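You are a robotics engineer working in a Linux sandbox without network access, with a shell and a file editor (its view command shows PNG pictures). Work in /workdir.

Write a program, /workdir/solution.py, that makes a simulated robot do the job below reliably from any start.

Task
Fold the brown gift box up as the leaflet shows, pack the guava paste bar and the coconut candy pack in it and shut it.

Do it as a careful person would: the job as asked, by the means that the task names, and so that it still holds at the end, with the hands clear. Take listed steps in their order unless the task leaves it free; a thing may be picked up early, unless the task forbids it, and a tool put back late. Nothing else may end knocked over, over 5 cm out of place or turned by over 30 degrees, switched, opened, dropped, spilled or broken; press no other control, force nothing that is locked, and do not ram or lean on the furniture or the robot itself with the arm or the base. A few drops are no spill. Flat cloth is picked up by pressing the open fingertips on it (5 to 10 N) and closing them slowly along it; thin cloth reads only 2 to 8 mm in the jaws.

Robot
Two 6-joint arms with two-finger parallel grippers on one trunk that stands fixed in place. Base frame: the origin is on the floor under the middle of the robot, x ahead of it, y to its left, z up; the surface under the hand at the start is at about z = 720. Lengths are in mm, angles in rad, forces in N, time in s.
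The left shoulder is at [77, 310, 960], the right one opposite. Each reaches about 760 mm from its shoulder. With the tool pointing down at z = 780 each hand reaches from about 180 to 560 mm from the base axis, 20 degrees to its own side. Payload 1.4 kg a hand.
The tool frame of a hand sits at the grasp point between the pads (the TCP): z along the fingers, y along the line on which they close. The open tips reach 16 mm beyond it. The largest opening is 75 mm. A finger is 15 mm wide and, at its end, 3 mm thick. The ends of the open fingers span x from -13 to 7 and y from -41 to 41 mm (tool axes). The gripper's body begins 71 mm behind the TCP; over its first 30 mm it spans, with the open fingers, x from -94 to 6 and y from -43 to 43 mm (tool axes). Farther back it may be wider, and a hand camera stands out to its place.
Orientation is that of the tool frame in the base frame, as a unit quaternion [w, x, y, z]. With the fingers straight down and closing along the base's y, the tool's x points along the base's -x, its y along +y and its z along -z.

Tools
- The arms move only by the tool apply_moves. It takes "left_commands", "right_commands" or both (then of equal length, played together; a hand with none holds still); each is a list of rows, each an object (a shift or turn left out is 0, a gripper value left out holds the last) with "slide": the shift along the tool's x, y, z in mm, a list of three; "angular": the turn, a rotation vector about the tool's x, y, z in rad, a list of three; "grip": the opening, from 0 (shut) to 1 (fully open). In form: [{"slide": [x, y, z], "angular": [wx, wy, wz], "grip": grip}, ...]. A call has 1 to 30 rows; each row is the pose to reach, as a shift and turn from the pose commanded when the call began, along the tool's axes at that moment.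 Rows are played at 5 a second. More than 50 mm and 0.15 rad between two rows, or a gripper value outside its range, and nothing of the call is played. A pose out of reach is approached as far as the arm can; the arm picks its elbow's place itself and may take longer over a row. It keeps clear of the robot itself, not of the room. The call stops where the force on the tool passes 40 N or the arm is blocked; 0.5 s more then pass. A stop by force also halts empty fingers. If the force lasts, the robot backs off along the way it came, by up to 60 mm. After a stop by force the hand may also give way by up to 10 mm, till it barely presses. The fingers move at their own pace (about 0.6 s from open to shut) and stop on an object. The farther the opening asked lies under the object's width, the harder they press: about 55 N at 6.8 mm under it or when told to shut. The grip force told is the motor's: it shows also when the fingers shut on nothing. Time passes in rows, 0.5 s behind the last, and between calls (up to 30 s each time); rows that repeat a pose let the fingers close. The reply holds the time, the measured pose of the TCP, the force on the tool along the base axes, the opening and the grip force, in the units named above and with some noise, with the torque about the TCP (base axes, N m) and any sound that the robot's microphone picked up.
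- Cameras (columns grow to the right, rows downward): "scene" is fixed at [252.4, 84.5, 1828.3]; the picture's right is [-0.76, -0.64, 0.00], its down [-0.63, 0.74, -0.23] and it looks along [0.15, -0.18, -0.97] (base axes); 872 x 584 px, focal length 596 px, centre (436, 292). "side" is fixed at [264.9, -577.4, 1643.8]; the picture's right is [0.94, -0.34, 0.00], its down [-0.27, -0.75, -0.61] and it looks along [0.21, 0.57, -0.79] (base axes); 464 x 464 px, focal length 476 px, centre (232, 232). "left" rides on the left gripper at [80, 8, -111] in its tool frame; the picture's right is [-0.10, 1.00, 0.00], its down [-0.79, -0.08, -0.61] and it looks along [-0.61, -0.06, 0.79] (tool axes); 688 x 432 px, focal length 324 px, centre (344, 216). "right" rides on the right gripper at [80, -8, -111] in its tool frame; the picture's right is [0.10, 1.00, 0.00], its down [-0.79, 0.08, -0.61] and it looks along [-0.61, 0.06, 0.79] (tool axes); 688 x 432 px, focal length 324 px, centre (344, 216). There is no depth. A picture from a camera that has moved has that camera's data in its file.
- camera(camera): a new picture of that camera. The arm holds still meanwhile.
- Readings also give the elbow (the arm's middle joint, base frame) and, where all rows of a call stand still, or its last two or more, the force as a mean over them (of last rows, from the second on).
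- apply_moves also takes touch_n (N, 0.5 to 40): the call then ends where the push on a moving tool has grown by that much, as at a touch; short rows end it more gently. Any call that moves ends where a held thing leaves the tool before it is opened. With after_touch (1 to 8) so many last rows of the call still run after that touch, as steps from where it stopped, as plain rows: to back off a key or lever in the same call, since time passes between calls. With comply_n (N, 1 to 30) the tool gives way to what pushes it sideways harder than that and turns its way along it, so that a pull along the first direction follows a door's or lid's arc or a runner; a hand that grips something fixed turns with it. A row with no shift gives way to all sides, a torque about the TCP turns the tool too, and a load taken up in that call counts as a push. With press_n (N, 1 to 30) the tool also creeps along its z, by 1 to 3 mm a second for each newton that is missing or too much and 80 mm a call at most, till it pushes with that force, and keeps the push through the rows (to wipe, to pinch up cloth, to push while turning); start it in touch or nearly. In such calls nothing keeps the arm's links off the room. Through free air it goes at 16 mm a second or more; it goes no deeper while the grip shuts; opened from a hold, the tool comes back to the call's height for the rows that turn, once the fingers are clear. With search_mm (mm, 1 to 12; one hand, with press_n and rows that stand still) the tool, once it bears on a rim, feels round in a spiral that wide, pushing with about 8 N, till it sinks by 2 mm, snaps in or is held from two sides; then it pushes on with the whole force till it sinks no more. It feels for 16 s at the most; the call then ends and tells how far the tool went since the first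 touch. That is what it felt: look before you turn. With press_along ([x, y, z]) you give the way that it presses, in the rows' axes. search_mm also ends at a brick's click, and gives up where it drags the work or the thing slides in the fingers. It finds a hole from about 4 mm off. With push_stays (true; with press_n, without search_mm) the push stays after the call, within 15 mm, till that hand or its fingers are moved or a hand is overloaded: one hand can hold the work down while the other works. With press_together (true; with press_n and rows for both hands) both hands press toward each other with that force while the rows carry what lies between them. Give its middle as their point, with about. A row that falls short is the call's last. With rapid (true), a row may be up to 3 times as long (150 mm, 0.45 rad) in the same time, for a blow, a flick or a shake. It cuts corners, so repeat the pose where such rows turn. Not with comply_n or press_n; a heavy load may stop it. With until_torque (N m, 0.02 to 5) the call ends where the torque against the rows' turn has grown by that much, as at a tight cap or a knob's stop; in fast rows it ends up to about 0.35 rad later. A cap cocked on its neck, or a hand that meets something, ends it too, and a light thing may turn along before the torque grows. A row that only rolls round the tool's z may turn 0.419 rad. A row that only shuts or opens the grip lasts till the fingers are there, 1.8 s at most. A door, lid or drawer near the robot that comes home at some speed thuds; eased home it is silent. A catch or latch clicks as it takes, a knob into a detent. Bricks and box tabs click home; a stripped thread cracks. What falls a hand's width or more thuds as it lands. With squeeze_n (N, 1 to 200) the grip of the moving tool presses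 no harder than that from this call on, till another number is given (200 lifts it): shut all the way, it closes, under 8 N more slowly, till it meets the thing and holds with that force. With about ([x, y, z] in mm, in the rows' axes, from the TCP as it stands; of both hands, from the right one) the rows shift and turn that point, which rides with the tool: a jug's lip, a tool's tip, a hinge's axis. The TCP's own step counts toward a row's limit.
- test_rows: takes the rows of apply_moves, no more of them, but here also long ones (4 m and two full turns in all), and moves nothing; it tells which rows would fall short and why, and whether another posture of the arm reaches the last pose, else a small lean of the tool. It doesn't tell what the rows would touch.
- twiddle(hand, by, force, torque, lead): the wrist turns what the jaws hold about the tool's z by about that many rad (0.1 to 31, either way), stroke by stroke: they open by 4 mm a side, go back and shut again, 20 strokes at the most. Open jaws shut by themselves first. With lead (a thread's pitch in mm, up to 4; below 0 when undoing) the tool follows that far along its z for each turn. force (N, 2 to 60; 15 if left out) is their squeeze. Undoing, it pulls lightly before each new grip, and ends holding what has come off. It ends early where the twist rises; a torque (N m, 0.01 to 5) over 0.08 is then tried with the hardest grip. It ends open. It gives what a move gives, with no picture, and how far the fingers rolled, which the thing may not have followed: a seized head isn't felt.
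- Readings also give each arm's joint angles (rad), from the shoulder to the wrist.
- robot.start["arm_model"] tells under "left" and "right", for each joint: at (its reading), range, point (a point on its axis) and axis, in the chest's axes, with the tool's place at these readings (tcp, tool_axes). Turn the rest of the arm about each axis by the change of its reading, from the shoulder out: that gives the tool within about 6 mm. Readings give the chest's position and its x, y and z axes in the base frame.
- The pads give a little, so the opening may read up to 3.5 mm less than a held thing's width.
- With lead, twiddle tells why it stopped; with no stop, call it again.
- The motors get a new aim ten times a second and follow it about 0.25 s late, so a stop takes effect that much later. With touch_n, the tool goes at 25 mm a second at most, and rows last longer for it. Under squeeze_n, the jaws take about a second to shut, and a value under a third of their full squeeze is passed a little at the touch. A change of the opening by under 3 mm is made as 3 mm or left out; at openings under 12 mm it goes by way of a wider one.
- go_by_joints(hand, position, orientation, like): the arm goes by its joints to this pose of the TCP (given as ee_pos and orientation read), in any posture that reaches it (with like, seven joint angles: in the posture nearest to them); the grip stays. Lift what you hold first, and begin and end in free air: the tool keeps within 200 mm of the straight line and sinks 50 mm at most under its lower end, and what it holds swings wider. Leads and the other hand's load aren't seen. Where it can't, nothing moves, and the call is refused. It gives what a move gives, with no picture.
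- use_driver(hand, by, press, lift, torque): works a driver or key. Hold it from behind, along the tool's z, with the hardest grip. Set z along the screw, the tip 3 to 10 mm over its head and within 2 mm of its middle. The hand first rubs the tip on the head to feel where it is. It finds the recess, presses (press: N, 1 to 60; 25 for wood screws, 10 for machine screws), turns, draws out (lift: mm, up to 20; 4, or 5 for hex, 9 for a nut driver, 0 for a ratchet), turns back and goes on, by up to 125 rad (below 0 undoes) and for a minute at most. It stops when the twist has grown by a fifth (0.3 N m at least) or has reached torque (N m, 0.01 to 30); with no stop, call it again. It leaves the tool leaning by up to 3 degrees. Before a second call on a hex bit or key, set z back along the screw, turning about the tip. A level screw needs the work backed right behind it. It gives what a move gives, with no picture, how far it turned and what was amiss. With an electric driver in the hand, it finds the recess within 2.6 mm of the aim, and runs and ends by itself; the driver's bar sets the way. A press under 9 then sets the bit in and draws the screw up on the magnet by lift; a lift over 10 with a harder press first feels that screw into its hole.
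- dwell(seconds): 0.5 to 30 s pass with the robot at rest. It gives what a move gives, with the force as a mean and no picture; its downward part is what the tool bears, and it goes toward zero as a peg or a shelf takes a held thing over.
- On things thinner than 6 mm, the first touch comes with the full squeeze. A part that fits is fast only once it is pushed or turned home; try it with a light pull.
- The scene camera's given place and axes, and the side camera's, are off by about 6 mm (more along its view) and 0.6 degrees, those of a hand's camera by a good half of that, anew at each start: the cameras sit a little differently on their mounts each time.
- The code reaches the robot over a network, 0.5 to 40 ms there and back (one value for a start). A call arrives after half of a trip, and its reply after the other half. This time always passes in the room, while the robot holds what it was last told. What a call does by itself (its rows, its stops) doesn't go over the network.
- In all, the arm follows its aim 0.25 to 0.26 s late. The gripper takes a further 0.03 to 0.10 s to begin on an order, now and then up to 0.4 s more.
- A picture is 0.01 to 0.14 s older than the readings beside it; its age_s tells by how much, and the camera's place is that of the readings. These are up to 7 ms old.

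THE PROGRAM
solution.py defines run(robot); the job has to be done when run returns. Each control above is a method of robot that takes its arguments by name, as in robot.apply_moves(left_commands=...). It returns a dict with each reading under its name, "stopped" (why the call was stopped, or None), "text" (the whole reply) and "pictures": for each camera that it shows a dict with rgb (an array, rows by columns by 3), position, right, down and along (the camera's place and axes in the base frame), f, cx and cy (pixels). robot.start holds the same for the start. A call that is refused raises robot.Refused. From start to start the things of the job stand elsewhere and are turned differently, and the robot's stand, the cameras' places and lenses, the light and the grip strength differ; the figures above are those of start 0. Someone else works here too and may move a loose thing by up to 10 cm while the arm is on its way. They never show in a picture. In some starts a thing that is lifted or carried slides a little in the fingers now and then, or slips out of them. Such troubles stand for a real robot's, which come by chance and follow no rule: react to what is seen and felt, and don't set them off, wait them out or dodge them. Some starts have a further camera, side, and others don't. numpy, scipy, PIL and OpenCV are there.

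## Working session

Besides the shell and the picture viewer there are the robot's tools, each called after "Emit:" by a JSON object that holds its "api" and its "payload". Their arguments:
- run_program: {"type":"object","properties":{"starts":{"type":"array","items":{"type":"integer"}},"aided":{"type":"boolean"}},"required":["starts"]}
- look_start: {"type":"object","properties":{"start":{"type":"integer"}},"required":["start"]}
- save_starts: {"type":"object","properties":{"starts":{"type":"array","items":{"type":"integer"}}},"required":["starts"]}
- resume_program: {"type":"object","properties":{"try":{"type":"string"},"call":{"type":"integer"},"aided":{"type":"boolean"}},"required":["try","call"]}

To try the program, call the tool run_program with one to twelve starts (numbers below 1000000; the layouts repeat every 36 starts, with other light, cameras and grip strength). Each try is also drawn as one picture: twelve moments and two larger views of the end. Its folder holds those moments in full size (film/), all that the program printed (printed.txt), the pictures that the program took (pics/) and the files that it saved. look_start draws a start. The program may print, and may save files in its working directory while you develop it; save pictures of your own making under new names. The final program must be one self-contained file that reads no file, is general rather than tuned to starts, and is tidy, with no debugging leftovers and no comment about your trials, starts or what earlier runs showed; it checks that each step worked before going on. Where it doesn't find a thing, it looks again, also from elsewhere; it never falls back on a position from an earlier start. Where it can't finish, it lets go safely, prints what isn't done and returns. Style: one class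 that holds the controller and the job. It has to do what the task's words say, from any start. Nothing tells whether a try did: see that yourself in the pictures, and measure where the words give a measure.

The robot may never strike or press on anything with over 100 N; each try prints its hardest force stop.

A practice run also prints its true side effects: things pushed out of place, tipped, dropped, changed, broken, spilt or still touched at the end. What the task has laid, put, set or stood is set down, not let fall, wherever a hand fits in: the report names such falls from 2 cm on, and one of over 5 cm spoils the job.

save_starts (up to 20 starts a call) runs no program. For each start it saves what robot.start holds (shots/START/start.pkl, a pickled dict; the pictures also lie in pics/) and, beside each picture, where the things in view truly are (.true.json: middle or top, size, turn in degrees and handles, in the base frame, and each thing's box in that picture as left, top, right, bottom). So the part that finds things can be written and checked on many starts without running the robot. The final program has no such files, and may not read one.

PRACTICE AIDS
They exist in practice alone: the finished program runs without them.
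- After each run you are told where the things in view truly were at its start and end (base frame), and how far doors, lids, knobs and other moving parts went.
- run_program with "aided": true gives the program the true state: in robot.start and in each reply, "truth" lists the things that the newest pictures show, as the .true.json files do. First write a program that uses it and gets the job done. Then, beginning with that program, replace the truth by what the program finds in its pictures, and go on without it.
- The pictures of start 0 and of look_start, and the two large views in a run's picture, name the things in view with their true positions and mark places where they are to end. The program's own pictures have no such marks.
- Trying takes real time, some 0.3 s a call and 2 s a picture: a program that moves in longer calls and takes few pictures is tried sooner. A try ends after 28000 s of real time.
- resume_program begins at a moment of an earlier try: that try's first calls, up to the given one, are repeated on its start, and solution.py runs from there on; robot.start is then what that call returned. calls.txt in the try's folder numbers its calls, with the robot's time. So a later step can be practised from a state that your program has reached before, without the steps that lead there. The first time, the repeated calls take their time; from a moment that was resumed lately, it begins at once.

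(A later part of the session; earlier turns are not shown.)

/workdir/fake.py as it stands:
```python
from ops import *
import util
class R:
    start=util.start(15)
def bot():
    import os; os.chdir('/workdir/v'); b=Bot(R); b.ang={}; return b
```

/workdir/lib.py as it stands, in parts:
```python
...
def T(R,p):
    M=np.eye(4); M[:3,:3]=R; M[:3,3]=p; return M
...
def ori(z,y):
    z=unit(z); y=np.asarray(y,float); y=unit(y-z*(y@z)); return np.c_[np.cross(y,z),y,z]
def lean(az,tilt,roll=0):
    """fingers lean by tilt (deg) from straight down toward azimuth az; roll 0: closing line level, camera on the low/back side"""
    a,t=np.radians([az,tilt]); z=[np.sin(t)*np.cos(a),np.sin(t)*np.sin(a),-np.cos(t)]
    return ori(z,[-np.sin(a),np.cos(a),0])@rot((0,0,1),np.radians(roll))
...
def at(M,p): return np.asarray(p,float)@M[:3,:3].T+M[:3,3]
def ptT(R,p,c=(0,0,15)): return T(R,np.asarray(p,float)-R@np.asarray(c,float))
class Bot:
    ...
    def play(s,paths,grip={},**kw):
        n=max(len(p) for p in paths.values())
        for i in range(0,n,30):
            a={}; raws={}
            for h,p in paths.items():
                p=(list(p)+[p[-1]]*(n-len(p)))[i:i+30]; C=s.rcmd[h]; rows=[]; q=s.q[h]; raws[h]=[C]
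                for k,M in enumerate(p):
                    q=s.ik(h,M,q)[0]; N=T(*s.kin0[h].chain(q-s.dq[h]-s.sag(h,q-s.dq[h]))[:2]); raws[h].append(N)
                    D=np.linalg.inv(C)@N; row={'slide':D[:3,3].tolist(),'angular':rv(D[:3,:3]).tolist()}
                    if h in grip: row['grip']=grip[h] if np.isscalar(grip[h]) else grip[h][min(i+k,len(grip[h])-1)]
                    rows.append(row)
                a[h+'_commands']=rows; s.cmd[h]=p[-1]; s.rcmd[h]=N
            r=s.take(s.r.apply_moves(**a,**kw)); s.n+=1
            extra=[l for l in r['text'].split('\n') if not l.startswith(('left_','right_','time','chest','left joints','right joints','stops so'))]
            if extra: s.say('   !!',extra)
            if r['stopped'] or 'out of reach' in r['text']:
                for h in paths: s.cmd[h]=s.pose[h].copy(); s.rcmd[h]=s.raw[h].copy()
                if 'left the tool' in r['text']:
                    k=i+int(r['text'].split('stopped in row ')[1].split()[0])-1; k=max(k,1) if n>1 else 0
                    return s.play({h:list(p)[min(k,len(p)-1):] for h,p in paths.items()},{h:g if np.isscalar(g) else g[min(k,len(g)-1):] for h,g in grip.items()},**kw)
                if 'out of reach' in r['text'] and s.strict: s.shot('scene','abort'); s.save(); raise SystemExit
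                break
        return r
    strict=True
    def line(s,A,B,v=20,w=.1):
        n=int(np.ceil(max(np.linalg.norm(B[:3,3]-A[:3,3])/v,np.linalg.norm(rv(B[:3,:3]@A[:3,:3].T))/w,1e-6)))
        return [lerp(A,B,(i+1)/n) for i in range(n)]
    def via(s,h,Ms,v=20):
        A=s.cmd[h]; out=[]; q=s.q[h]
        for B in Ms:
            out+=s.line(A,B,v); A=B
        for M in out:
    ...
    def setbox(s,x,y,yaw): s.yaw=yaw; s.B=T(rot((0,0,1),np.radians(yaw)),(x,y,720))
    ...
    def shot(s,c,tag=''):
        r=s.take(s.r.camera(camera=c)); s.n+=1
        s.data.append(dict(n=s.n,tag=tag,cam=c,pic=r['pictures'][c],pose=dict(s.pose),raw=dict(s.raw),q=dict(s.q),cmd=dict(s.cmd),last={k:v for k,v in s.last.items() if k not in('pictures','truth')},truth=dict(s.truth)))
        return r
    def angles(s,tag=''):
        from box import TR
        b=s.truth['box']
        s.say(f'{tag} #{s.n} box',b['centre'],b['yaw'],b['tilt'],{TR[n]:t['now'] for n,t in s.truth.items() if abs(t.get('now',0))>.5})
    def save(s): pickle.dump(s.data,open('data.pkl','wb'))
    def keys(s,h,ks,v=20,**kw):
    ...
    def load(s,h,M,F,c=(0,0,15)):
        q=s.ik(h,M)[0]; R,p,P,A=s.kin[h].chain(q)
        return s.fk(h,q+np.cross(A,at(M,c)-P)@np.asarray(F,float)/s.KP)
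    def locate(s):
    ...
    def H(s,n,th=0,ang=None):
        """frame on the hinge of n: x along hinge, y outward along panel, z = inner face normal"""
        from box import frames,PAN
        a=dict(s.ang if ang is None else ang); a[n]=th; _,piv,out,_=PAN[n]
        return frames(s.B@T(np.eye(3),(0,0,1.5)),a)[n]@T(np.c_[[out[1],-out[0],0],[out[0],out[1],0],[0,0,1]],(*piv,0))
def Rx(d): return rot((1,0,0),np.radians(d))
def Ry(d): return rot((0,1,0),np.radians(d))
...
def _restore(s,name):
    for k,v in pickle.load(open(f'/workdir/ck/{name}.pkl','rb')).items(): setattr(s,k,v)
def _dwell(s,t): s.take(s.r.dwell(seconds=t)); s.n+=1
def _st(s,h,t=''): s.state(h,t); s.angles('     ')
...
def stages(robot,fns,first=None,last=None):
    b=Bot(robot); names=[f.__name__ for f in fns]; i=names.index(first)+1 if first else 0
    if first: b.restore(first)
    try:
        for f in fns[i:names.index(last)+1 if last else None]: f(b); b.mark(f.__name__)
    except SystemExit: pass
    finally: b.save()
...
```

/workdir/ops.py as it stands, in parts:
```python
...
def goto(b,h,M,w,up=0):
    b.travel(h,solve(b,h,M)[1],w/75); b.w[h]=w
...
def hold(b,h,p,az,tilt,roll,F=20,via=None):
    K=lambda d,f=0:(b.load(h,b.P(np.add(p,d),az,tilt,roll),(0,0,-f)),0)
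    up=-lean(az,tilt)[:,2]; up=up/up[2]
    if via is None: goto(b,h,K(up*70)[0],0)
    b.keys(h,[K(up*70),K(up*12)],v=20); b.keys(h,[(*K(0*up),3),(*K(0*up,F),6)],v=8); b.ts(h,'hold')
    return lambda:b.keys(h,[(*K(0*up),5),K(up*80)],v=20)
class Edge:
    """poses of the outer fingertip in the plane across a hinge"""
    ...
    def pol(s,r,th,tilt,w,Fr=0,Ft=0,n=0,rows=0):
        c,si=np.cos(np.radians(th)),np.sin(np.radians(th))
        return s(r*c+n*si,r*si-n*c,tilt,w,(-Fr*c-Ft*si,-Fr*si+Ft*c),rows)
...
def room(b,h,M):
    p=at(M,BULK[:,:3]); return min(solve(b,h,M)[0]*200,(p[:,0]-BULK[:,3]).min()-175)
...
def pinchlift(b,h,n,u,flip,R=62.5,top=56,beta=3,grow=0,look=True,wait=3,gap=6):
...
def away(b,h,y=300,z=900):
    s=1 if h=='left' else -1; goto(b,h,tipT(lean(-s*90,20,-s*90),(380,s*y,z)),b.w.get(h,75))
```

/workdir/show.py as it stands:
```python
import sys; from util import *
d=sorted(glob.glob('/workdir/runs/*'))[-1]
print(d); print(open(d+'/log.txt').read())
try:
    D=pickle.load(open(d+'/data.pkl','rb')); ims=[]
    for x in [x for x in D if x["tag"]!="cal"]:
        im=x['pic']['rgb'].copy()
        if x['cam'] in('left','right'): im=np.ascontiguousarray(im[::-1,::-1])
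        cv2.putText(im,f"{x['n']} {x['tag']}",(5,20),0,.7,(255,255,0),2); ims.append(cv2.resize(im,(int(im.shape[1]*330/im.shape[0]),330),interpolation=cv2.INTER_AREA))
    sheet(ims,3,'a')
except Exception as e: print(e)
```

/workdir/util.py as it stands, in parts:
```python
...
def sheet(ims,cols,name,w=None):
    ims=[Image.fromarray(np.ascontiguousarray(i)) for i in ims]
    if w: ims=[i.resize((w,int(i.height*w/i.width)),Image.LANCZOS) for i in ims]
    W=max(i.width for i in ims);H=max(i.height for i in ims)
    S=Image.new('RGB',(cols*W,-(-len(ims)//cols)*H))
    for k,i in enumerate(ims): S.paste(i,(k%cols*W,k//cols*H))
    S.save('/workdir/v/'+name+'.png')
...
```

Emit:
{"api": "resume_program", "payload": {"try": "029_start15", "call": 24, "aided": true}}

```text
start 15: the program ran to its end; ended at 140 s after 50 calls; force stops 1, the hardest at 40 N; side effects: none; picture: runs/031_start15/film.png
truly, at the start (base frame, mm): brown gift box middle [361.0, -76.0, 721.0], turned -96.0 degrees; guava paste bar middle [310.0, 324.0, 730.0], turned -55.0 degrees; brown gift box inside top [365.0, -77.0, 723.0], turned -96.0 degrees; coconut candy pack middle [317.0, -425.0, 729.0], turned -29.0 degrees; brown gift box left wall top middle [378.0, 78.0, 721.0], turned to -0.0 degrees (shut 90.0, open 0.0); brown gift box left front ear middle [292.0, 40.0, 721.0], turned to -0.0 degrees (shut 90.0, open 0.0); brown gift box left inner wall middle [382.0, 111.0, 721.0], turned to -0.0 degrees (shut 90.0, open 0.0); brown gift box left outer wall middle [374.0, 43.0, 721.0], turned to -0.0 degrees (shut 90.0, open 0.0); brown gift box right outer wall middle [347.0, -195.0, 721.0], turned to -0.0 degrees (shut 90.0, open 0.0); brown gift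 box right wall top middle [343.0, -230.0, 721.0], turned to -0.0 degrees (shut 90.0, open 0.0); brown gift box right inner wall middle [340.0, -264.0, 721.0], turned to -0.0 degrees (shut 90.0, open 0.0); brown gift box left back ear middle [454.0, 22.0, 721.0], turned to 0.0 degrees (shut 90.0, open 0.0); brown gift box right front ear middle [268.0, -174.0, 721.0], turned to -0.0 degrees (shut 90.0, open 0.0); brown gift box right back ear middle [430.0, -192.0, 721.0], turned to 0.0 degrees (shut 90.0, open 0.0); brown gift box front wall middle [279.0, -67.0, 721.0], turned to 0.0 degrees (shut 90.0, open 0.0); brown gift box back wall middle [443.0, -85.0, 721.0], turned to -0.0 degrees (shut 90.0, open 0.0)
truly, at the end (base frame, mm): brown gift box middle [391.0, 2.0, 721.0], turned -179.0 degrees; guava paste bar middle [310.0, 324.0, 730.0], turned -55.0 degrees; brown gift box inside top [391.0, -2.0, 723.0], turned -179.0 degrees; coconut candy pack middle [317.0, -425.0, 729.0], turned -29.0 degrees; brown gift box front wall middle [389.0, 82.0, 734.0], turned to 24.5 degrees (shut 90.0, open 0.0); brown gift box right front ear middle [281.0, 79.0, 734.0], turned to 0.0 degrees (shut 90.0, open 0.0); brown gift box lid middle [392.0, -80.0, 830.0], turned to 0.7 degrees (shut 90.0, open 0.0); brown gift box left front ear middle [496.0, 83.0, 734.0], turned to 0.0 degrees (shut 90.0, open 0.0); brown gift box back wall middle [392.0, -58.0, 752.0], turned to 74.0 degrees (shut 90.0, open 0.0); brown gift box tuck flap middle [393.0, -100.0, 905.0], turned to 1.1 degrees (shut 90.0, open 0.0); brown gift box right lid wing middle [292.0, -82.0, 830.0], turned to 0.0 degrees (shut 90.0, open 0.0); brown gift box left lid wing middle [492.0, -77.0, 830.0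], turned to 0.7 degrees (shut 90.0, open 0.0); brown gift box right outer wall middle [271.0, -1.0, 721.0], turned to -0.0 degrees (shut 90.0, open 0.0); brown gift box right back ear middle [284.0, -60.0, 750.0], turned to 0.2 degrees (shut 90.0, open 0.0); brown gift box left back ear middle [499.0, -55.0, 750.0], turned to 0.2 degrees (shut 90.0, open 0.0); brown gift box left outer wall middle [511.0, 5.0, 721.0], turned to -0.0 degrees (shut 90.0, open 0.0)
truly, parts that move: brown gift box left wall top turns from 90 (shut) to 0 (open) degrees: -0 at the start, -0 to 0.2 on the way, 0.2 at the end; brown gift box left front ear turns from 90 (shut) to 0 (open) degrees: -0 at the start, -0 to 0.1 on the way, 0 at the end; brown gift box left inner wall turns from 90 (shut) to 0 (open) degrees: -0 at the start, -0 to 0.1 on the way, 0.1 at the end; brown gift box left outer wall turns from 90 (shut) to 0 (open) degrees: -0 at the start, -0 to 0.3 on the way, -0 at the end; brown gift box right outer wall turns from 90 (shut) to 0 (open) degrees: -0 at the start, -5.2 to 0.6 on the way, -0 at the end; brown gift box right wall top turns from 90 (shut) to 0 (open) degrees: -0 at the start, -0 to 1.3 on the way, 1 at the end; brown gift box right inner wall turns from 90 (shut) to 0 (open) degrees: -0 at the start, -0 to 1.3 on the way, 1.1 at the end; brown gift box left back ear turns from 90 (shut) to 0 (open) degrees: 0 at the start, 0 to 0.5 on the way, 0.2 at the end
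```

```bash
cd /workdir; python3 show.py
```

```text
/workdir/runs/031_start15
look right 88 0.17 true-model tip [ 3.5 -0.1  0.4] [-0.5  0.6  0.4]
peak #33 box [386.0, 7.0, 721.0] -176.0 0 {'front': 50.7}
free #35 box [386.0, 5.0, 722.0] -176.0 0 {'front': 24.7}
look left 122 0.30 true-model tip [-0.1 -2.8  1.6] [ 0.7 -0.1  0.1]
   !! ['stopped in row 11 (left hand): the force on the tool passed its limit at 40 N (the readings are from after the stop); the commanded pose is now the measured one']
peak #44 box [389.0, -2.0, 725.0] -176.0 4 {'outerR': 0.6, 'topR': 1.1, 'innerR': 1.2, 'bearR': 1.1, 'front': 24.6, 'back': 3.7, 'wingL': 0.7}
free #46 box [390.0, 4.0, 726.0] -179.0 4 {'topR': 1.0, 'innerR': 1.1, 'bearR': 1.1, 'front': 24.5, 'back': 4.6, 'wingL': 0.7}
== mark lifts call 48
hold #51 left pt [  0.3 -17.3   0.2] off aim [-36.8  48.6  73.4] push [  0.3   4.6 -21.8] w 0.0
      #51 box [391.0, 2.0, 721.0] -179.0 0 {'topR': 1.0, 'innerR': 1.1, 'bearR': 1.1, 'front': 24.5, 'back': 4.3, 'wingL': 0.7}
under #53 right pt [  2.4 205.1  15.7] off aim [ 2.4  3.6 -5.8] push [-0.5 -0.8  0.7] w 0.0
      #53 box [391.0, 2.0, 721.0] -179.0 0 {'topR': 1.0, 'innerR': 1.1, 'bearR': 1.1, 'front': 24.5, 'back': 14.1, 'lid': 6.1, 'tuck': 1.8, 'wingL': 0.7}
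plough #55 right pt [  1.6 172.3  78.6] off aim [ 1.6  0.8 -2.9] push [-0.3 -0.6  1.4] w 0.0
      #55 box [391.0, 2.0, 721.0] -179.0 0 {'topR': 1.0, 'innerR': 1.1, 'bearR': 1.1, 'front': 24.5, 'back': 28.5, 'lid': 11.7, 'tuck': 3.5, 'wingL': 0.7}
plough #56 right pt [  0.8 144.3 111.3] off aim [ 0.8  0.8 -2.2] push [-0.4 -0.9  1.9] w 0.0
      #56 box [391.0, 2.0, 721.0] -179.0 0 {'topR': 1.0, 'innerR': 1.1, 'bearR': 1.1, 'front': 24.5, 'back': 45.1, 'lid': 10.6, 'tuck': 1.3, 'wingL': 0.7}
plough #57 right pt [ -3.3 107.1  86. ] off aim [-3.3  1.6  6.6] push [ 0.3 -3.   0.3] w 0.0
      #57 box [391.0, 2.0, 721.0] -179.0 0 {'topR': 1.0, 'innerR': 1.1, 'bearR': 1.1, 'front': 24.5, 'back': 56.2, 'lid': 7.1, 'tuck': 1.2, 'wingL': 0.7}
plough #58 right pt [-1.8 87.4 52.8] off aim [-1.9  2.9  8.3] push [ 0.2 -6.7 -2.5] w 0.0
      #58 box [391.0, 2.0, 721.0] -179.0 0 {'topR': 1.0, 'innerR': 1.1, 'bearR': 1.1, 'front': 24.5, 'back': 57.8, 'lid': 0.6, 'tuck': 1.1, 'wingL': 0.7}
90 #62 right pt [ 3.9 61.5 40.9] off aim [  3.9   7.  -12.6] push [ 0.  -3.8  3.2] w 0.0
      #62 box [391.0, 2.0, 721.0] -179.0 0 {'topR': 1.0, 'innerR': 1.1, 'bearR': 1.1, 'front': 24.5, 'back': 79.3, 'tuck': 1.1, 'wingL': 0.7}
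 #62 left pt [  0.7 -17.1   0.2] err [-36.4  48.8  73.3] rot [16.6  4.2 -1.6] F [ 0.1 -0.2 22.5] w 0.0
120 #65 right pt [ 0.  23.4 55.5] off aim [-0.  -4.7  7.4] push [-0.1 -1.3 -2.5] w 0.0
      #65 box [391.0, 2.0, 721.0] -179.0 0 {'topR': 1.0, 'innerR': 1.1, 'bearR': 1.1, 'front': 24.5, 'back': 120.4, 'tuck': 1.1, 'wingL': 0.7}
 #65 left pt [  0.8 -17.    0.2] err [-36.4  48.9  73.3] rot [16.6  4.  -1.6] F [ 0.1 -0.8 22.7] w 0.0
132 #68 right pt [-1.1 18.7 42.1] off aim [-1.1 -0.2 -0.1] push [ 0.1 -0.7 -3.1] w 0.0
      #68 box [391.0, 2.0, 721.0] -179.0 0 {'topR': 1.0, 'innerR': 1.1, 'front': 24.5, 'back': 132.0, 'lid': 0.7, 'tuck': 1.1, 'wingL': 0.7}
 #68 left pt [  0.8 -17.    0.2] err [-36.4  48.9  73.3] rot [16.6  4.  -1.6] F [ 0.1 -0.8 22.3] w 0.0
held #69 right pt [-0.9 18.6 41.9] off aim [-0.9 -0.3 -0.3] push [ 0.1 -0.5 -3. ] w 0.0
      #69 box [391.0, 2.0, 721.0] -179.0 0 {'topR': 1.0, 'innerR': 1.1, 'front': 24.5, 'back': 132.1, 'lid': 0.7, 'tuck': 1.1, 'wingL': 0.7}
rel #72 box [391.0, 2.0, 721.0] -179.0 0 {'topR': 1.0, 'innerR': 1.1, 'front': 24.5, 'back': 74.0, 'lid': 0.7, 'tuck': 1.1, 'wingL': 0.7}
free #74 box [391.0, 2.0, 721.0] -179.0 0 {'topR': 1.0, 'innerR': 1.1, 'front': 24.5, 'back': 74.0, 'lid': 0.7, 'tuck': 1.1, 'wingL': 0.7}
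== mark back call 74
```

View /workdir/runs/031_start15/film.png

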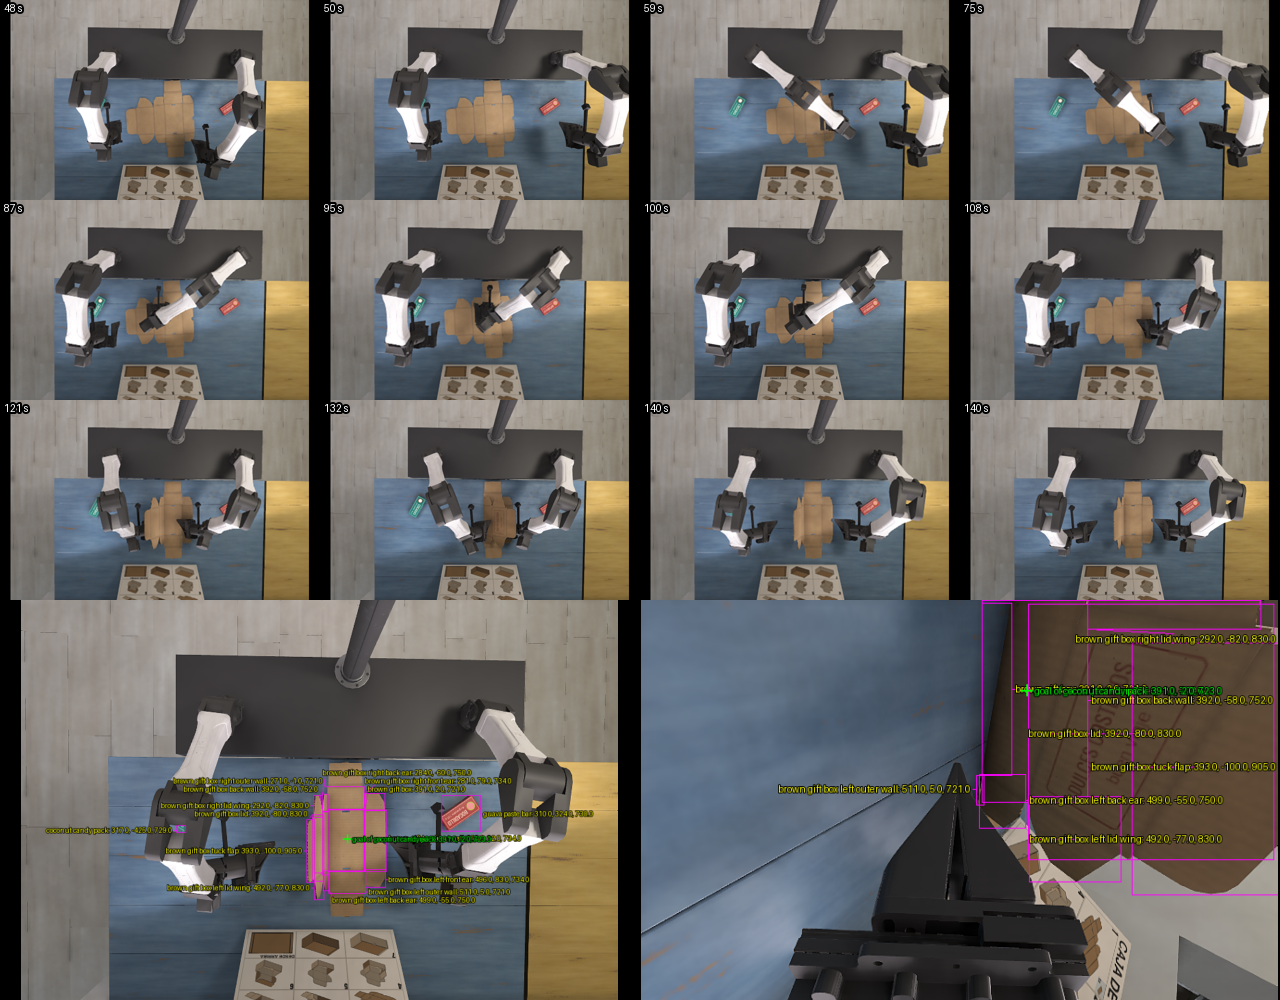

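View /workdir/v/a.png

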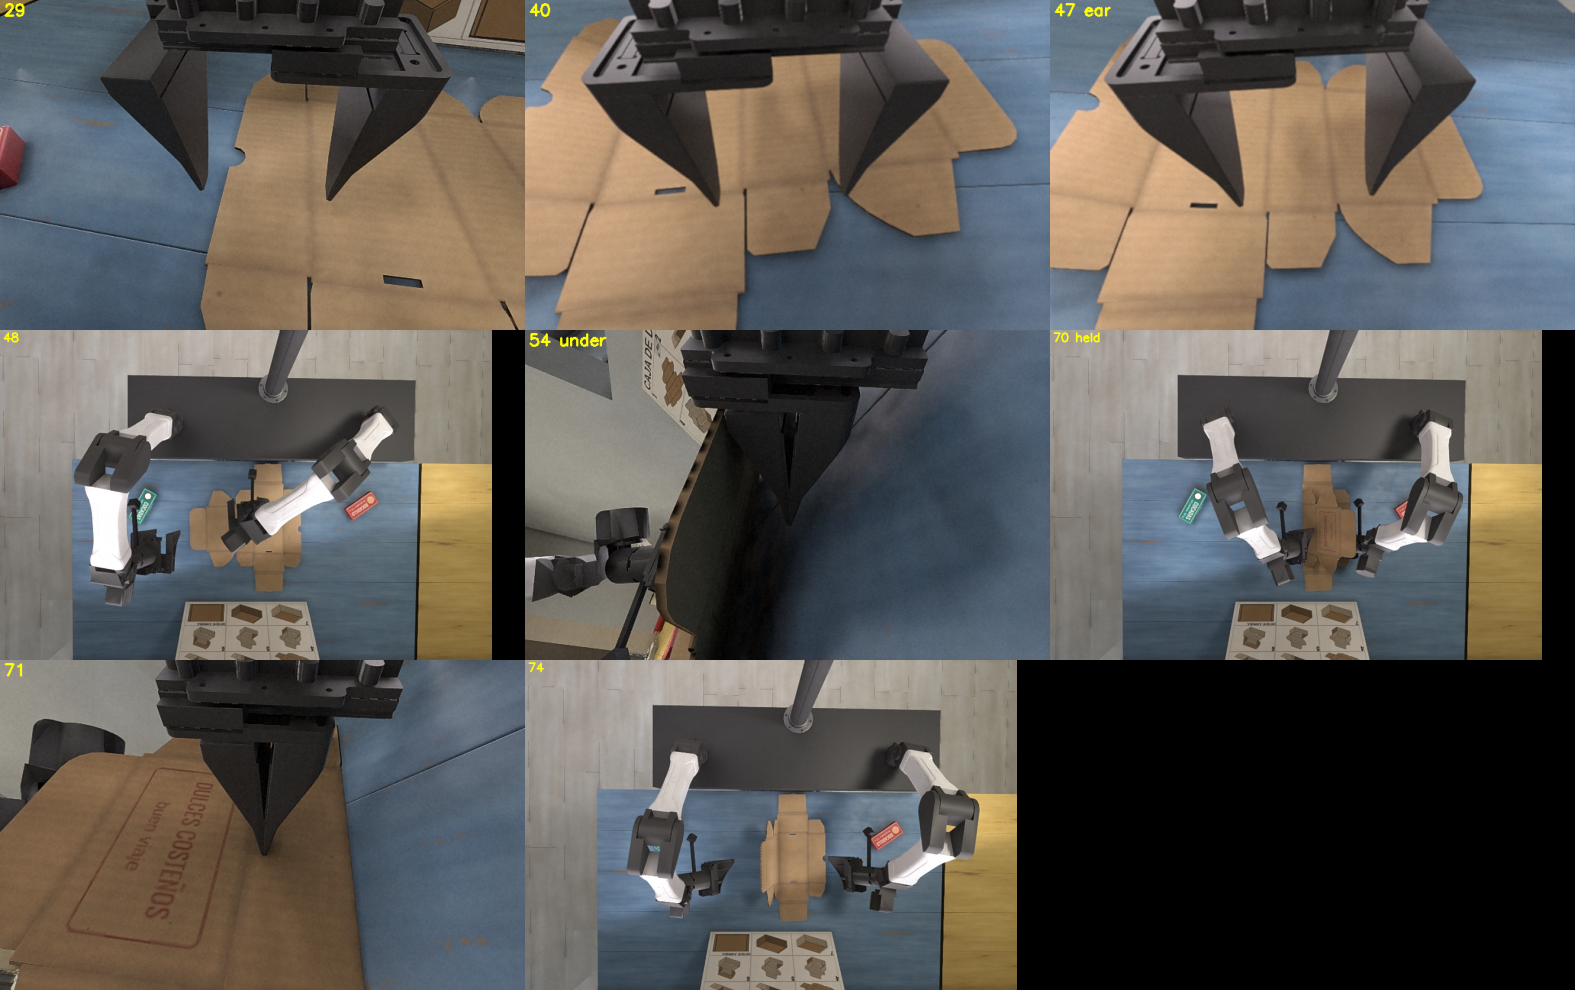

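```bash
cd /workdir; cat >> ops.py <<'E'
def G(b,h,n,u,flip,th,phi=0,a=21,F=0,sq=0,beta=3,R=62.5):
    m=np.radians(90-th+phi); w=min(a*np.tan(m)+3/np.cos(m),72); H=b.H(n,0); t=np.radians(th)
    M=H@ptT(Rx(phi)@Ry(-beta)@ori((0,0,-1),(0,flip,0)),(u,R*np.cos(t)+1.5*np.sin(t),R*np.sin(t)-1.5*np.cos(t)),(0,flip*w/2,15-a))
    return b.load(h,M,(0,0,-F)),(0 if sq else w)
def quiet(b):
    say=b.say
    b.say=lambda *a:None if 'left the tool' in str(a) else say(*a)
E
cat > solution.py <<'E'
import sys; sys.path.insert(0,'/workdir')
from ops import *
def place(b): pass
def lifts(b):
    away(b,'left'); b.shot('scene','cal'); b.locate()
    pinchlift(b,'right','front',-40,1,top=50); away(b,'right'); b.shot('scene','cal'); b.locate()
    pinchlift(b,'right','tuck',0,-1,R=58,top=42,beta=-3); b.shot('scene','cal'); b.locate()
def back(b):
    P=b.P; h='right'
    free=hold(b,'left',(0,-8,3),90,48,-90)
    E=Edge(b,h,'back',0)
    goto(b,h,E(260,80,55,0)[0],0)
    b.keys(h,[E(250,20,63,0),E(235,5,63,0),E(195,5,63,0)]); b.ts(h,'under'); b.shot(h,'under')
    b.keys(h,[E(*p,63,0) for p in((150,30),(120,80),(92,112),(54,78),(30,46))],v=12); b.ts(h,'plough')
    W=lambda t:E.pol(52,t,63-max(t-70,0)*.3,0,n=3)
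    b.keys(h,[W(t) for t in range(70,140,10)]+[W(138)],v=8); b.ts(h,'arc')
    for i in range(3): b.track(h,[W(138)]); b.ts(h,'top')
    b.dwell(6); b.ts(h,'held')
    b.keys(h,[W(t) for t in(125,110,95,80,65)]+[E(80,45,63,0),E(150,60,55,0)],v=12); b.angles('rel')
    free(); b.shot('scene'); b.locate(); b.angles('free')
def run(robot): stages(robot,[place,lifts,back],'place')
E
cat > t.py <<'E'
from fake import *
b=bot()
f=lambda h,M:int(max(room(b,h,M),-99))
for x,yaw in((391,180),(400,225),(410,270)):
  b.setbox(x,0,yaw)
  for h in('left','right'):
    for flip in(1,-1):
        print(yaw,h,flip,[[f(h,G(b,h,'front',u,flip,90,beta=be)[0]) for be in(-30,-15,0,15,30)] for u in(-40,0,40)])
E
python3 t.py
```

```text
180 left 1 [[12, 85, 68, 42, 23], [-53, 55, 108, 82, 63], [-46, 6, 105, 122, 103]]
180 left -1 [[-99, -99, -80, -64, -55], [-99, -99, -95, -82, -77], [-99, -99, -99, -98, -95]]
180 right 1 [[-36, 34, 68, 42, 23], [-35, -18, 81, 82, 63], [-34, -25, -15, 122, 103]]
180 right -1 [[-82, -56, -36, -22, -14], [-93, -69, -51, -39, -33], [-99, -81, -64, -54, -51]]
225 left 1 [[125, 100, 77, 58, 45], [122, 128, 105, 87, 73], [101, 130, 134, 115, 102]]
225 left -1 [[58, 78, 63, 36, 15], [35, 61, 83, 64, 43], [13, 40, 63, 84, 72]]
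225 right 1 [[-58, 36, 77, 58, 45], [-53, -14, 98, 87, 73], [-51, -25, 5, 115, 102]]
225 right -1 [[-99, -99, -99, -99, -99], [-99, -99, -99, -99, -99], [-99, -99, -99, -99, -99]]
270 left 1 [[-47, -49, -60, -76, -97], [-27, -33, -45, -64, -87], [-5, -14, -29, -49, -75]]
270 left -1 [[138, 138, 101, 1, -33], [138, 138, 124, 54, -46], [138, 138, 138, 83, 13]]
270 right 1 [[20, 89, 138, 138, 138], [-34, 60, 130, 138, 138], [-44, 11, 107, 138, 138]]
270 right -1 [[-85, -59, -39, -23, -14], [-97, -74, -55, -43, -37], [-99, -86, -70, -59, -57]]
```

Emit:
{"api": "resume_program", "payload": {"try": "029_start15", "call": 24, "aided": true}}

```text
start 15: the program ran to its end; ended at 136 s after 38 calls; force stops 0; side effects: none; picture: runs/032_start15/film.png
truly, at the start (base frame, mm): brown gift box middle [361.0, -76.0, 721.0], turned -96.0 degrees; guava paste bar middle [310.0, 324.0, 730.0], turned -55.0 degrees; brown gift box inside top [365.0, -77.0, 723.0], turned -96.0 degrees; coconut candy pack middle [317.0, -425.0, 729.0], turned -29.0 degrees; brown gift box left wall top middle [378.0, 78.0, 721.0], turned to -0.0 degrees (shut 90.0, open 0.0); brown gift box left front ear middle [292.0, 40.0, 721.0], turned to -0.0 degrees (shut 90.0, open 0.0); brown gift box left inner wall middle [382.0, 111.0, 721.0], turned to -0.0 degrees (shut 90.0, open 0.0); brown gift box left outer wall middle [374.0, 43.0, 721.0], turned to -0.0 degrees (shut 90.0, open 0.0); brown gift box right outer wall middle [347.0, -195.0, 721.0], turned to -0.0 degrees (shut 90.0, open 0.0); brown gift box right wall top middle [343.0, -230.0, 721.0], turned to -0.0 degrees (shut 90.0, open 0.0); brown gift box right inner wall middle [340.0, -264.0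, 721.0], turned to -0.0 degrees (shut 90.0, open 0.0); brown gift box left back ear middle [454.0, 22.0, 721.0], turned to 0.0 degrees (shut 90.0, open 0.0); brown gift box right front ear middle [268.0, -174.0, 721.0], turned to -0.0 degrees (shut 90.0, open 0.0); brown gift box right back ear middle [430.0, -192.0, 721.0], turned to 0.0 degrees (shut 90.0, open 0.0); brown gift box front wall middle [279.0, -67.0, 721.0], turned to 0.0 degrees (shut 90.0, open 0.0); brown gift box back wall middle [443.0, -85.0, 721.0], turned to -0.0 degrees (shut 90.0, open 0.0)
truly, at the end (base frame, mm): brown gift box middle [386.0, 7.0, 721.0], turned -177.0 degrees; guava paste bar middle [310.0, 324.0, 730.0], turned -55.0 degrees; brown gift box inside top [386.0, 3.0, 723.0], turned -177.0 degrees; coconut candy pack middle [317.0, -425.0, 729.0], turned -29.0 degrees; brown gift box front wall middle [381.0, 87.0, 735.0], turned to 24.8 degrees (shut 90.0, open 0.0); brown gift box right front ear middle [274.0, 79.0, 734.0], turned to 0.0 degrees (shut 90.0, open 0.0); brown gift box left front ear middle [488.0, 92.0, 734.0], turned to 0.0 degrees (shut 90.0, open 0.0); brown gift box lid middle [390.0, -69.0, 832.0], turned to 0.4 degrees (shut 90.0, open 0.0); brown gift box back wall middle [389.0, -51.0, 752.0], turned to 77.2 degrees (shut 90.0, open 0.0); brown gift box right lid wing middle [290.0, -75.0, 832.0], turned to 0.1 degrees (shut 90.0, open 0.0); brown gift box tuck flap middle [391.0, -75.0, 908.0], turned to 20.8 degrees (shut 90.0, open 0.0); brown gift box left lid wing middle [490.0, -63.0, 832.0], turned to 0.1 degrees (shut 90.0, open 0.0); brown gift box right outer wall middle [266.0, 0.0, 722.0], turned to 0.0 degrees (shut 90.0, open 0.0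); brown gift box left outer wall middle [506.0, 14.0, 722.0], turned to 0.0 degrees (shut 90.0, open 0.0); brown gift box right back ear middle [282.0, -58.0, 751.0], turned to -1.4 degrees (shut 90.0, open 0.0); brown gift box left back ear middle [497.0, -45.0, 751.0], turned to -1.4 degrees (shut 90.0, open 0.0)
truly, parts that move: brown gift box left wall top turns from 90 (shut) to 0 (open) degrees: -0 at the start, -0 to -0 on the way, -0 at the end; brown gift box left front ear turns from 90 (shut) to 0 (open) degrees: -0 at the start, -0 to -0 on the way, 0 at the end; brown gift box left inner wall turns from 90 (shut) to 0 (open) degrees: -0 at the start, -0 to -0 on the way, -0 at the end; brown gift box left outer wall turns from 90 (shut) to 0 (open) degrees: -0 at the start, -0 to 0.1 on the way, 0 at the end; brown gift box right outer wall turns from 90 (shut) to 0 (open) degrees: -0 at the start, -0 to 0.3 on the way, 0 at the end; brown gift box right wall top turns from 90 (shut) to 0 (open) degrees: -0 at the start, -0 to -0 on the way, -0 at the end; brown gift box right inner wall turns from 90 (shut) to 0 (open) degrees: -0 at the start, -0 to -0 on the way, -0 at the end; brown gift box left back ear turns from 90 (shut) to 0 (open) degrees: 0 at the start, -1.4 to 0 on the way, -1.4 at the end
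```

```bash
cd /workdir; python3 show.py
```

```text
/workdir/runs/032_start15
look right 88 0.17 true-model tip [ 3.7 -0.2  0.7] [-0.5  0.5  0.4]
peak #33 box [386.0, 7.0, 721.0] -176.0 0 {'front': 50.8}
free #35 box [386.0, 5.0, 722.0] -176.0 0 {'front': 24.8}
look right 108 0.38 true-model tip [1.8 0.9 0.7] [-0.5 -0.5  0.5]
peak #44 box [386.0, 6.0, 722.0] -176.0 0 {'front': 24.8, 'tuck': 43.0}
free #46 box [386.0, 7.0, 722.0] -177.0 0 {'front': 24.8, 'tuck': 20.0}
== mark lifts call 47
hold #50 left pt [  2.5 -11.7   0.4] off aim [-34.2  54.6  72.5] push [  0.    1.3 -20. ] w 0.0
      #50 box [386.0, 7.0, 721.0] -177.0 0 {'front': 24.8, 'tuck': 20.0}
under #52 right pt [  1.  247.1   4.2] off aim [ 1.   0.6 -2.3] push [-0.4 -0.   0.3] w 0.0
      #52 box [386.0, 7.0, 721.0] -177.0 0 {'front': 24.8, 'tuck': 20.2}
plough #54 right pt [-4.3 91.  48.5] off aim [-4.4  9.5  0.9] push [-0.7 -7.2 -1.7] w 0.0
      #54 box [386.0, 7.0, 721.0] -177.0 0 {'front': 24.8, 'back': 50.8, 'lid': 1.7, 'tuck': 21.1}
arc #55 right pt [-1.2 16.6 44.3] off aim [-1.2  1.7  5.8] push [-0.2 -2.4 -2.6] w 0.0
      #55 box [386.0, 7.0, 721.0] -177.0 0 {'front': 24.8, 'back': 129.8, 'lid': 1.0, 'tuck': 21.1}
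top #56 right pt [-1.2 13.3 41.6] off aim [-1.2 -1.6  3.1] push [ 0.1 -2.2 -3.2] w 0.0
      #56 box [386.0, 7.0, 721.0] -177.0 0 {'front': 24.8, 'back': 134.6, 'lid': 1.0, 'tuck': 21.1}
top #57 right pt [-1.  13.5 41.1] off aim [-1.  -1.4  2.6] push [ 0.2 -2.  -3.9] w 0.0
      #57 box [386.0, 7.0, 721.0] -177.0 0 {'bearL': -0.7, 'bearR': -0.7, 'front': 24.8, 'back': 134.6, 'lid': 0.9, 'tuck': 21.1}
top #58 right pt [-1.2 12.8 40.9] off aim [-1.2 -2.   2.4] push [-0.  -2.1 -4.4] w 0.0
      #58 box [386.0, 7.0, 721.0] -177.0 0 {'bearL': -1.1, 'bearR': -1.1, 'front': 24.8, 'back': 135.0, 'tuck': 20.9}
held #59 right pt [-1.2 12.7 40.8] off aim [-1.2 -2.1  2.3] push [-0.  -2.  -4.3] w 0.0
      #59 box [386.0, 7.0, 721.0] -177.0 0 {'bearL': -1.4, 'bearR': -1.4, 'front': 24.8, 'back': 135.0, 'tuck': 20.8}
rel #60 box [386.0, 7.0, 721.0] -177.0 0 {'bearL': -1.4, 'bearR': -1.4, 'front': 24.8, 'back': 77.2, 'tuck': 20.8}
free #62 box [386.0, 7.0, 721.0] -177.0 0 {'bearL': -1.4, 'bearR': -1.4, 'front': 24.8, 'back': 77.2, 'tuck': 20.8}
== mark back call 62
```

```bash
cd /workdir; cat >> ops.py <<'E'
class Grip:
    def __init__(s,b,h,u,flip,beta): s.b,s.h,s.u,s.flip,s.beta=b,h,u,flip,beta
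    def g(s,*a,**k): return G(s.b,s.h,'front',s.u,s.flip,*a,beta=s.beta,**k)
    def take(s):
        b,h=s.b,s.h; cur=b.ang['front']; M,w=s.g(cur); w=min(w+14,75)
        up=lambda z,o=5:T(np.eye(3),b.B[:3,:3]@[0,-o,z])@M
        goto(b,h,up(70),w); b.keys(h,[(up(0),w,6)],v=15)
        b.keys(h,[(*s.g(t,0,F=6*min(1,(t-cur)/20)),2) for t in np.r_[np.arange(cur,85,8.)]]+[(*s.g(90,0,F=4,sq=1),6)]); b.st(h,'grip')
    def pose(s,th=90,F=8,z=0):
        M,w=s.g(th,th-90,F=F,sq=1); return T(np.eye(3),(0,0,z))@M,w
    def carry(s,x,y,yaw):
        b=s.b; p0=np.r_[b.B[:2,3],b.yaw]; d=np.array([x,y,yaw])-p0; d[2]=(d[2]+180)%360-180; ks=[]
        for t in np.linspace(0,1,7)[1:]: b.setbox(*(p0+t*d)); ks.append(s.pose(85,2))
        b.keys(s.h,ks+[(*s.pose(),4)],v=12); b.st(s.h,'carried')
    def leave(s):
        b,h=s.b,s.h; b.keys(h,[(*s.pose(80,2),3),(s.g(55)[0],50,4),(T(np.eye(3),(0,0,70))@s.g(55)[0],50)],v=20)
def ear(b,h,n,top=135,tilt=40,z=22,r=34,wait=5):
    sx=1 if n[-1]=='R' else -1; wall='front' if n[0]=='f' else 'back'; sy=-1 if wall=='front' else 1
    def K(t,out=0,up=0,rr=r):
        H=b.H(n,t); p=at(H,(-sx*sy*0,rr,-1.5-out)); ax=H[:3,0]*np.sign(H[2,0]); p=p+ax*(720+z+up-p[2])/ax[2]
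        nb=b.B[:3,:3].T@H[:3,2]; R=lean(90+90*sx,tilt,0); ext=max(abs(nb@R[:,0])*5.5+abs(nb@R[:,1])*2.6,0)
        return ptT(b.B[:3,:3]@R,p-H[:3,2]*ext),0
    a0=b.ang[n]; M=K(a0,16)[0]; back=lambda M,d:M@T(np.eye(3),(0,0,-d))
    goto(b,h,back(M,90),0); b.keys(h,[(M,0)],v=20)
    b.keys(h,[K(t) for t in np.arange(a0+10,top,15)]+[(*K(top),2)],v=7); b.ts(h,n)
    for i in range(2): b.track(h,[K(top)])
    b.ts(h,'top'); b.dwell(wait); b.angles('held')
    b.keys(h,[K(t) for t in np.arange(top-15,69,-15)]+[K(70,15),(back(K(70,15)[0],60),0)],v=12); b.angles('rel')
E
cat > solution.py <<'E'
import sys; sys.path.insert(0,'/workdir')
from ops import *
def back(b): pass
def turn(b):
    quiet(b)
    g=Grip(b,'left',20,1,-5); g.take(); g.carry(410,0,228); g.leave(); b.shot('scene','cal'); b.locate()
    g=Grip(b,'left',45,-1,-22); g.take(); g.carry(410,0,270); b.shot('scene'); b.locate()
def ears(b):
    quiet(b)
    ear(b,'right','fearR'); b.shot('scene','cal'); b.locate(); ear(b,'right','bearR'); b.shot('right'); b.shot('scene'); b.locate()
def run(robot): stages(robot,[back,turn,ears],'back')
E
sed -i "s/        if extra: s.say('   !!',extra)/        if extra and 'left the tool' not in r['text']: s.say('   !!',extra)/; s/abs(t.get('now',0))>.5/abs(t.get('now',0))>2/" lib.py; sed -i "s/            if extra: s.say/            if extra and 'left the tool' not in r['text']: s.say/" lib.py; grep -n "extra" lib.py
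```

```text
70:            extra=[l for l in r['text'].split('\n') if not l.startswith(('left_','right_','time','chest','left joints','right joints','stops so'))]
71:            if extra and 'left the tool' not in r['text']: s.say('   !!',extra)
```

Emit:
{"api": "resume_program", "payload": {"try": "032_start15", "call": 62, "aided": true}}

```text
start 15: the program crashed; ended at 146 s after 4 calls; force stops 0; side effects: sweets box front is still touched; picture: runs/033_start15/film.png
truly, at the start (base frame, mm): brown gift box middle [361.0, -76.0, 721.0], turned -96.0 degrees; guava paste bar middle [310.0, 324.0, 730.0], turned -55.0 degrees; brown gift box inside top [365.0, -77.0, 723.0], turned -96.0 degrees; coconut candy pack middle [317.0, -425.0, 729.0], turned -29.0 degrees; brown gift box left wall top middle [378.0, 78.0, 721.0], turned to -0.0 degrees (shut 90.0, open 0.0); brown gift box left front ear middle [292.0, 40.0, 721.0], turned to -0.0 degrees (shut 90.0, open 0.0); brown gift box left inner wall middle [382.0, 111.0, 721.0], turned to -0.0 degrees (shut 90.0, open 0.0); brown gift box left outer wall middle [374.0, 43.0, 721.0], turned to -0.0 degrees (shut 90.0, open 0.0); brown gift box right outer wall middle [347.0, -195.0, 721.0], turned to -0.0 degrees (shut 90.0, open 0.0); brown gift box right wall top middle [343.0, -230.0, 721.0], turned to -0.0 degrees (shut 90.0, open 0.0); brown gift box right inner wall middle [340.0, -264.0, 721.0], turned to -0.0 degrees (shut 90.0, open 0.0); brown gift box left back ear middle [454.0, 22.0, 721.0], turned to 0.0 degrees (shut 90.0, open 0.0); brown gift box right front ear middle [268.0, -174.0, 721.0], turned to -0.0 degrees (shut 90.0, open 0.0); brown gift box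 right back ear middle [430.0, -192.0, 721.0], turned to 0.0 degrees (shut 90.0, open 0.0); brown gift box front wall middle [279.0, -67.0, 721.0], turned to 0.0 degrees (shut 90.0, open 0.0); brown gift box back wall middle [443.0, -85.0, 721.0], turned to -0.0 degrees (shut 90.0, open 0.0)
truly, at the end (base frame, mm): brown gift box middle [389.0, 3.0, 721.0], turned -176.0 degrees; guava paste bar middle [310.0, 324.0, 730.0], turned -55.0 degrees; brown gift box inside top [390.0, -1.0, 723.0], turned -176.0 degrees; coconut candy pack middle [317.0, -425.0, 729.0], turned -29.0 degrees; brown gift box front wall middle [385.0, 60.0, 752.0], turned to 79.8 degrees (shut 90.0, open 0.0); brown gift box left front ear middle [493.0, 67.0, 751.0], turned to 0.0 degrees (shut 90.0, open 0.0); brown gift box back wall middle [393.0, -57.0, 752.0], turned to 72.9 degrees (shut 90.0, open 0.0); brown gift box left outer wall middle [509.0, 12.0, 722.0], turned to 0.3 degrees (shut 90.0, open 0.0); brown gift box right front ear middle [278.0, 53.0, 751.0], turned to 0.0 degrees (shut 90.0, open 0.0); brown gift box lid middle [395.0, -81.0, 830.0], turned to 0.3 degrees (shut 90.0, open 0.0); brown gift box left back ear middle [501.0, -50.0, 750.0], turned to -1.4 degrees (shut 90.0, open 0.0); brown gift box left wall top middle [544.0, 14.0, 722.0], turned to -0.0 degrees (shut 90.0, open 0.0); brown gift box right lid wing middle [295.0, -88.0, 829.0], turned to 0.1 degrees (shut 90.0, open 0.0); brown gift box tuck flap middle [396.0, -93.0, 905.0], turned to 20.8 degrees (shut 90.0, open 0.0); brown gift box right outer wall middle [270.0, -5.0, 722.0], turned to 0.1 degrees (shut 90.0, open 0.0); brown gift box left lid wing middle [495.0, -74.0, 829.0], turned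 to 0.1 degrees (shut 90.0, open 0.0)
truly, parts that move: brown gift box left wall top turns from 90 (shut) to 0 (open) degrees: -0 at the start, -0 to -0 on the way, -0 at the end; brown gift box left front ear turns from 90 (shut) to 0 (open) degrees: -0 at the start, -0 to -0 on the way, 0 at the end; brown gift box left inner wall turns from 90 (shut) to 0 (open) degrees: -0 at the start, -0 to -0 on the way, -0 at the end; brown gift box left outer wall turns from 90 (shut) to 0 (open) degrees: -0 at the start, -0 to 0.3 on the way, 0.3 at the end; brown gift box right outer wall turns from 90 (shut) to 0 (open) degrees: -0 at the start, -0 to 0.3 on the way, 0.1 at the end; brown gift box right wall top turns from 90 (shut) to 0 (open) degrees: -0 at the start, -0 to -0 on the way, -0 at the end; brown gift box right inner wall turns from 90 (shut) to 0 (open) degrees: -0 at the start, -0 to -0 on the way, -0 at the end; brown gift box left back ear turns from 90 (shut) to 0 (open) degrees: 0 at the start, -1.4 to 0 on the way, -1.4 at the end
Traceback (most recent call last):
  File "solution.py", line 11, in run
    def run(robot): stages(robot,[back,turn,ears],'back')
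                    ~~~~~~^^^^^^^^^^^^^^^^^^^^^^^^^^^^^^^
  File "/workdir/lib.py", line 173, in stages
    for f in fns[i:names.index(last)+1 if last else None]: f(b); b.mark(f.__name__)
                                                           ~^^^
  File "solution.py", line 6, in turn
    g=Grip(b,'left',20,1,-5); g.take(); g.carry(410,0,228); g.leave(); b.shot('scene','cal'); b.locate()
                                        ~~~~~~~^^^^^^^^^^^
  File "/workdir/ops.py", line 121, in carry
    b=s.b; p0=np.r_[b.B[:2,3],b.yaw]; d=np.array([x,y,yaw])-p0; d[2]=(d[2]+180)%360-180; ks=[]
                              ^^^^^
AttributeError: 'Bot' object has no attribute 'yaw'. Did you mean: 'raw'?
```

```bash
cd /workdir; python3 show.py
```

```text
/workdir/runs/033_start15
grip #66 left pt [-22.1 -53.2  40.9] err [-3.9  1.3  8.6] rot [0.6 0.8 0.3] F [ 3.6 -3.8  3.9] w 6.0
      #66 box [389.0, 3.0, 721.0] -176.0 0 {'front': 79.8, 'back': 72.9, 'tuck': 20.8}

max() iterable argument is empty
```

```bash
cd /workdir; tail -6 runs/033_start15/calls.txt | cut -c1-300; ls runs/033_start15/film; python3 -c "
from util import *
fs=sorted(glob.glob('runs/033_start15/film/*'))
sheet([np.array(Image.open(f).convert('RGB')) for f in fs[:12:2]],3,'a',520)"
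```

```text
61 136.4 s apply_moves
62 136.4 s camera
63 138.8 s apply_moves
64 140.5 s apply_moves
65 143.6 s apply_moves
66 146.3 s apply_moves
00_48s.png
01_53s.png
02_65s.png
03_75s.png
04_80s.png
05_94s.png
06_101s.png
07_117s.png
08_129s.png
09_136s.png
10_146s.png
11_146s.png
```

View /workdir/v/a.png

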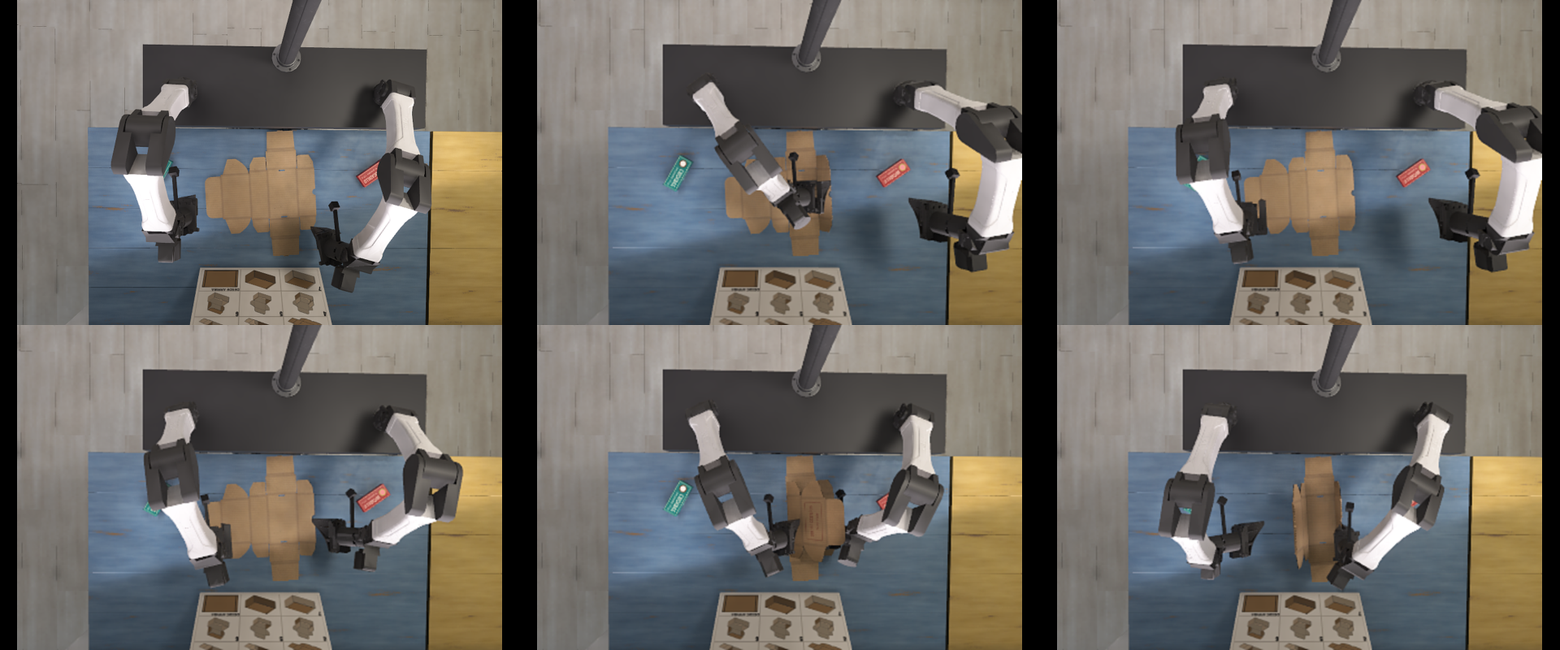

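```bash
cd /workdir; python3 - <<'E'
import re
s=open('lib.py').read()
s=s.replace("    for k,v in pickle.load(open(f'/workdir/ck/{name}.pkl','rb')).items(): setattr(s,k,v)","    for k,v in pickle.load(open(f'/workdir/ck/{name}.pkl','rb')).items(): setattr(s,k,v)\n    s.yaw=np.degrees(np.arctan2(s.B[1,0],s.B[0,0]))")
s=s.replace("            if r['stopped'] or 'out of reach' in r['text']:","            if s.verbose: s.angles('   .'+str(r['stopped'])[:30]+' w%.1f'%r[h+'_width'])\n            if r['stopped'] or 'out of reach' in r['text']:").replace("    strict=True","    strict=True; verbose=False")
open('lib.py','w').write(s)
s=open('ops.py').read()
s=s.replace("for t in np.r_[np.arange(cur,85,8.)]]+[(*s.g(90,0,F=4,sq=1),6)]);","for t in np.r_[np.arange(cur,85,8.)]]); b.keys(h,[(*s.g(90,0,F=4,sq=1),6)]);")
open('ops.py','w').write(s)
E
cat > solution.py <<'E'
import sys; sys.path.insert(0,'/workdir')
from ops import *
def back(b): pass
def turn(b):
    for i in range(3): b.dwell(6); b.angles('wait')
    b.verbose=True
    g=Grip(b,'left',20,1,-5); g.take(); g.carry(410,0,228); g.leave(); b.shot('scene','cal'); b.locate()
    g=Grip(b,'left',45,-1,-22); g.take(); g.carry(410,0,270); b.shot('scene'); b.locate()
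    b.verbose=False
def ears(b):
    ear(b,'right','fearR'); b.shot('scene','cal'); b.locate(); ear(b,'right','bearR'); b.shot('right'); b.shot('scene'); b.locate()
def run(robot): stages(robot,[back,turn,ears],'back')
E
```

```text
(no output)
```

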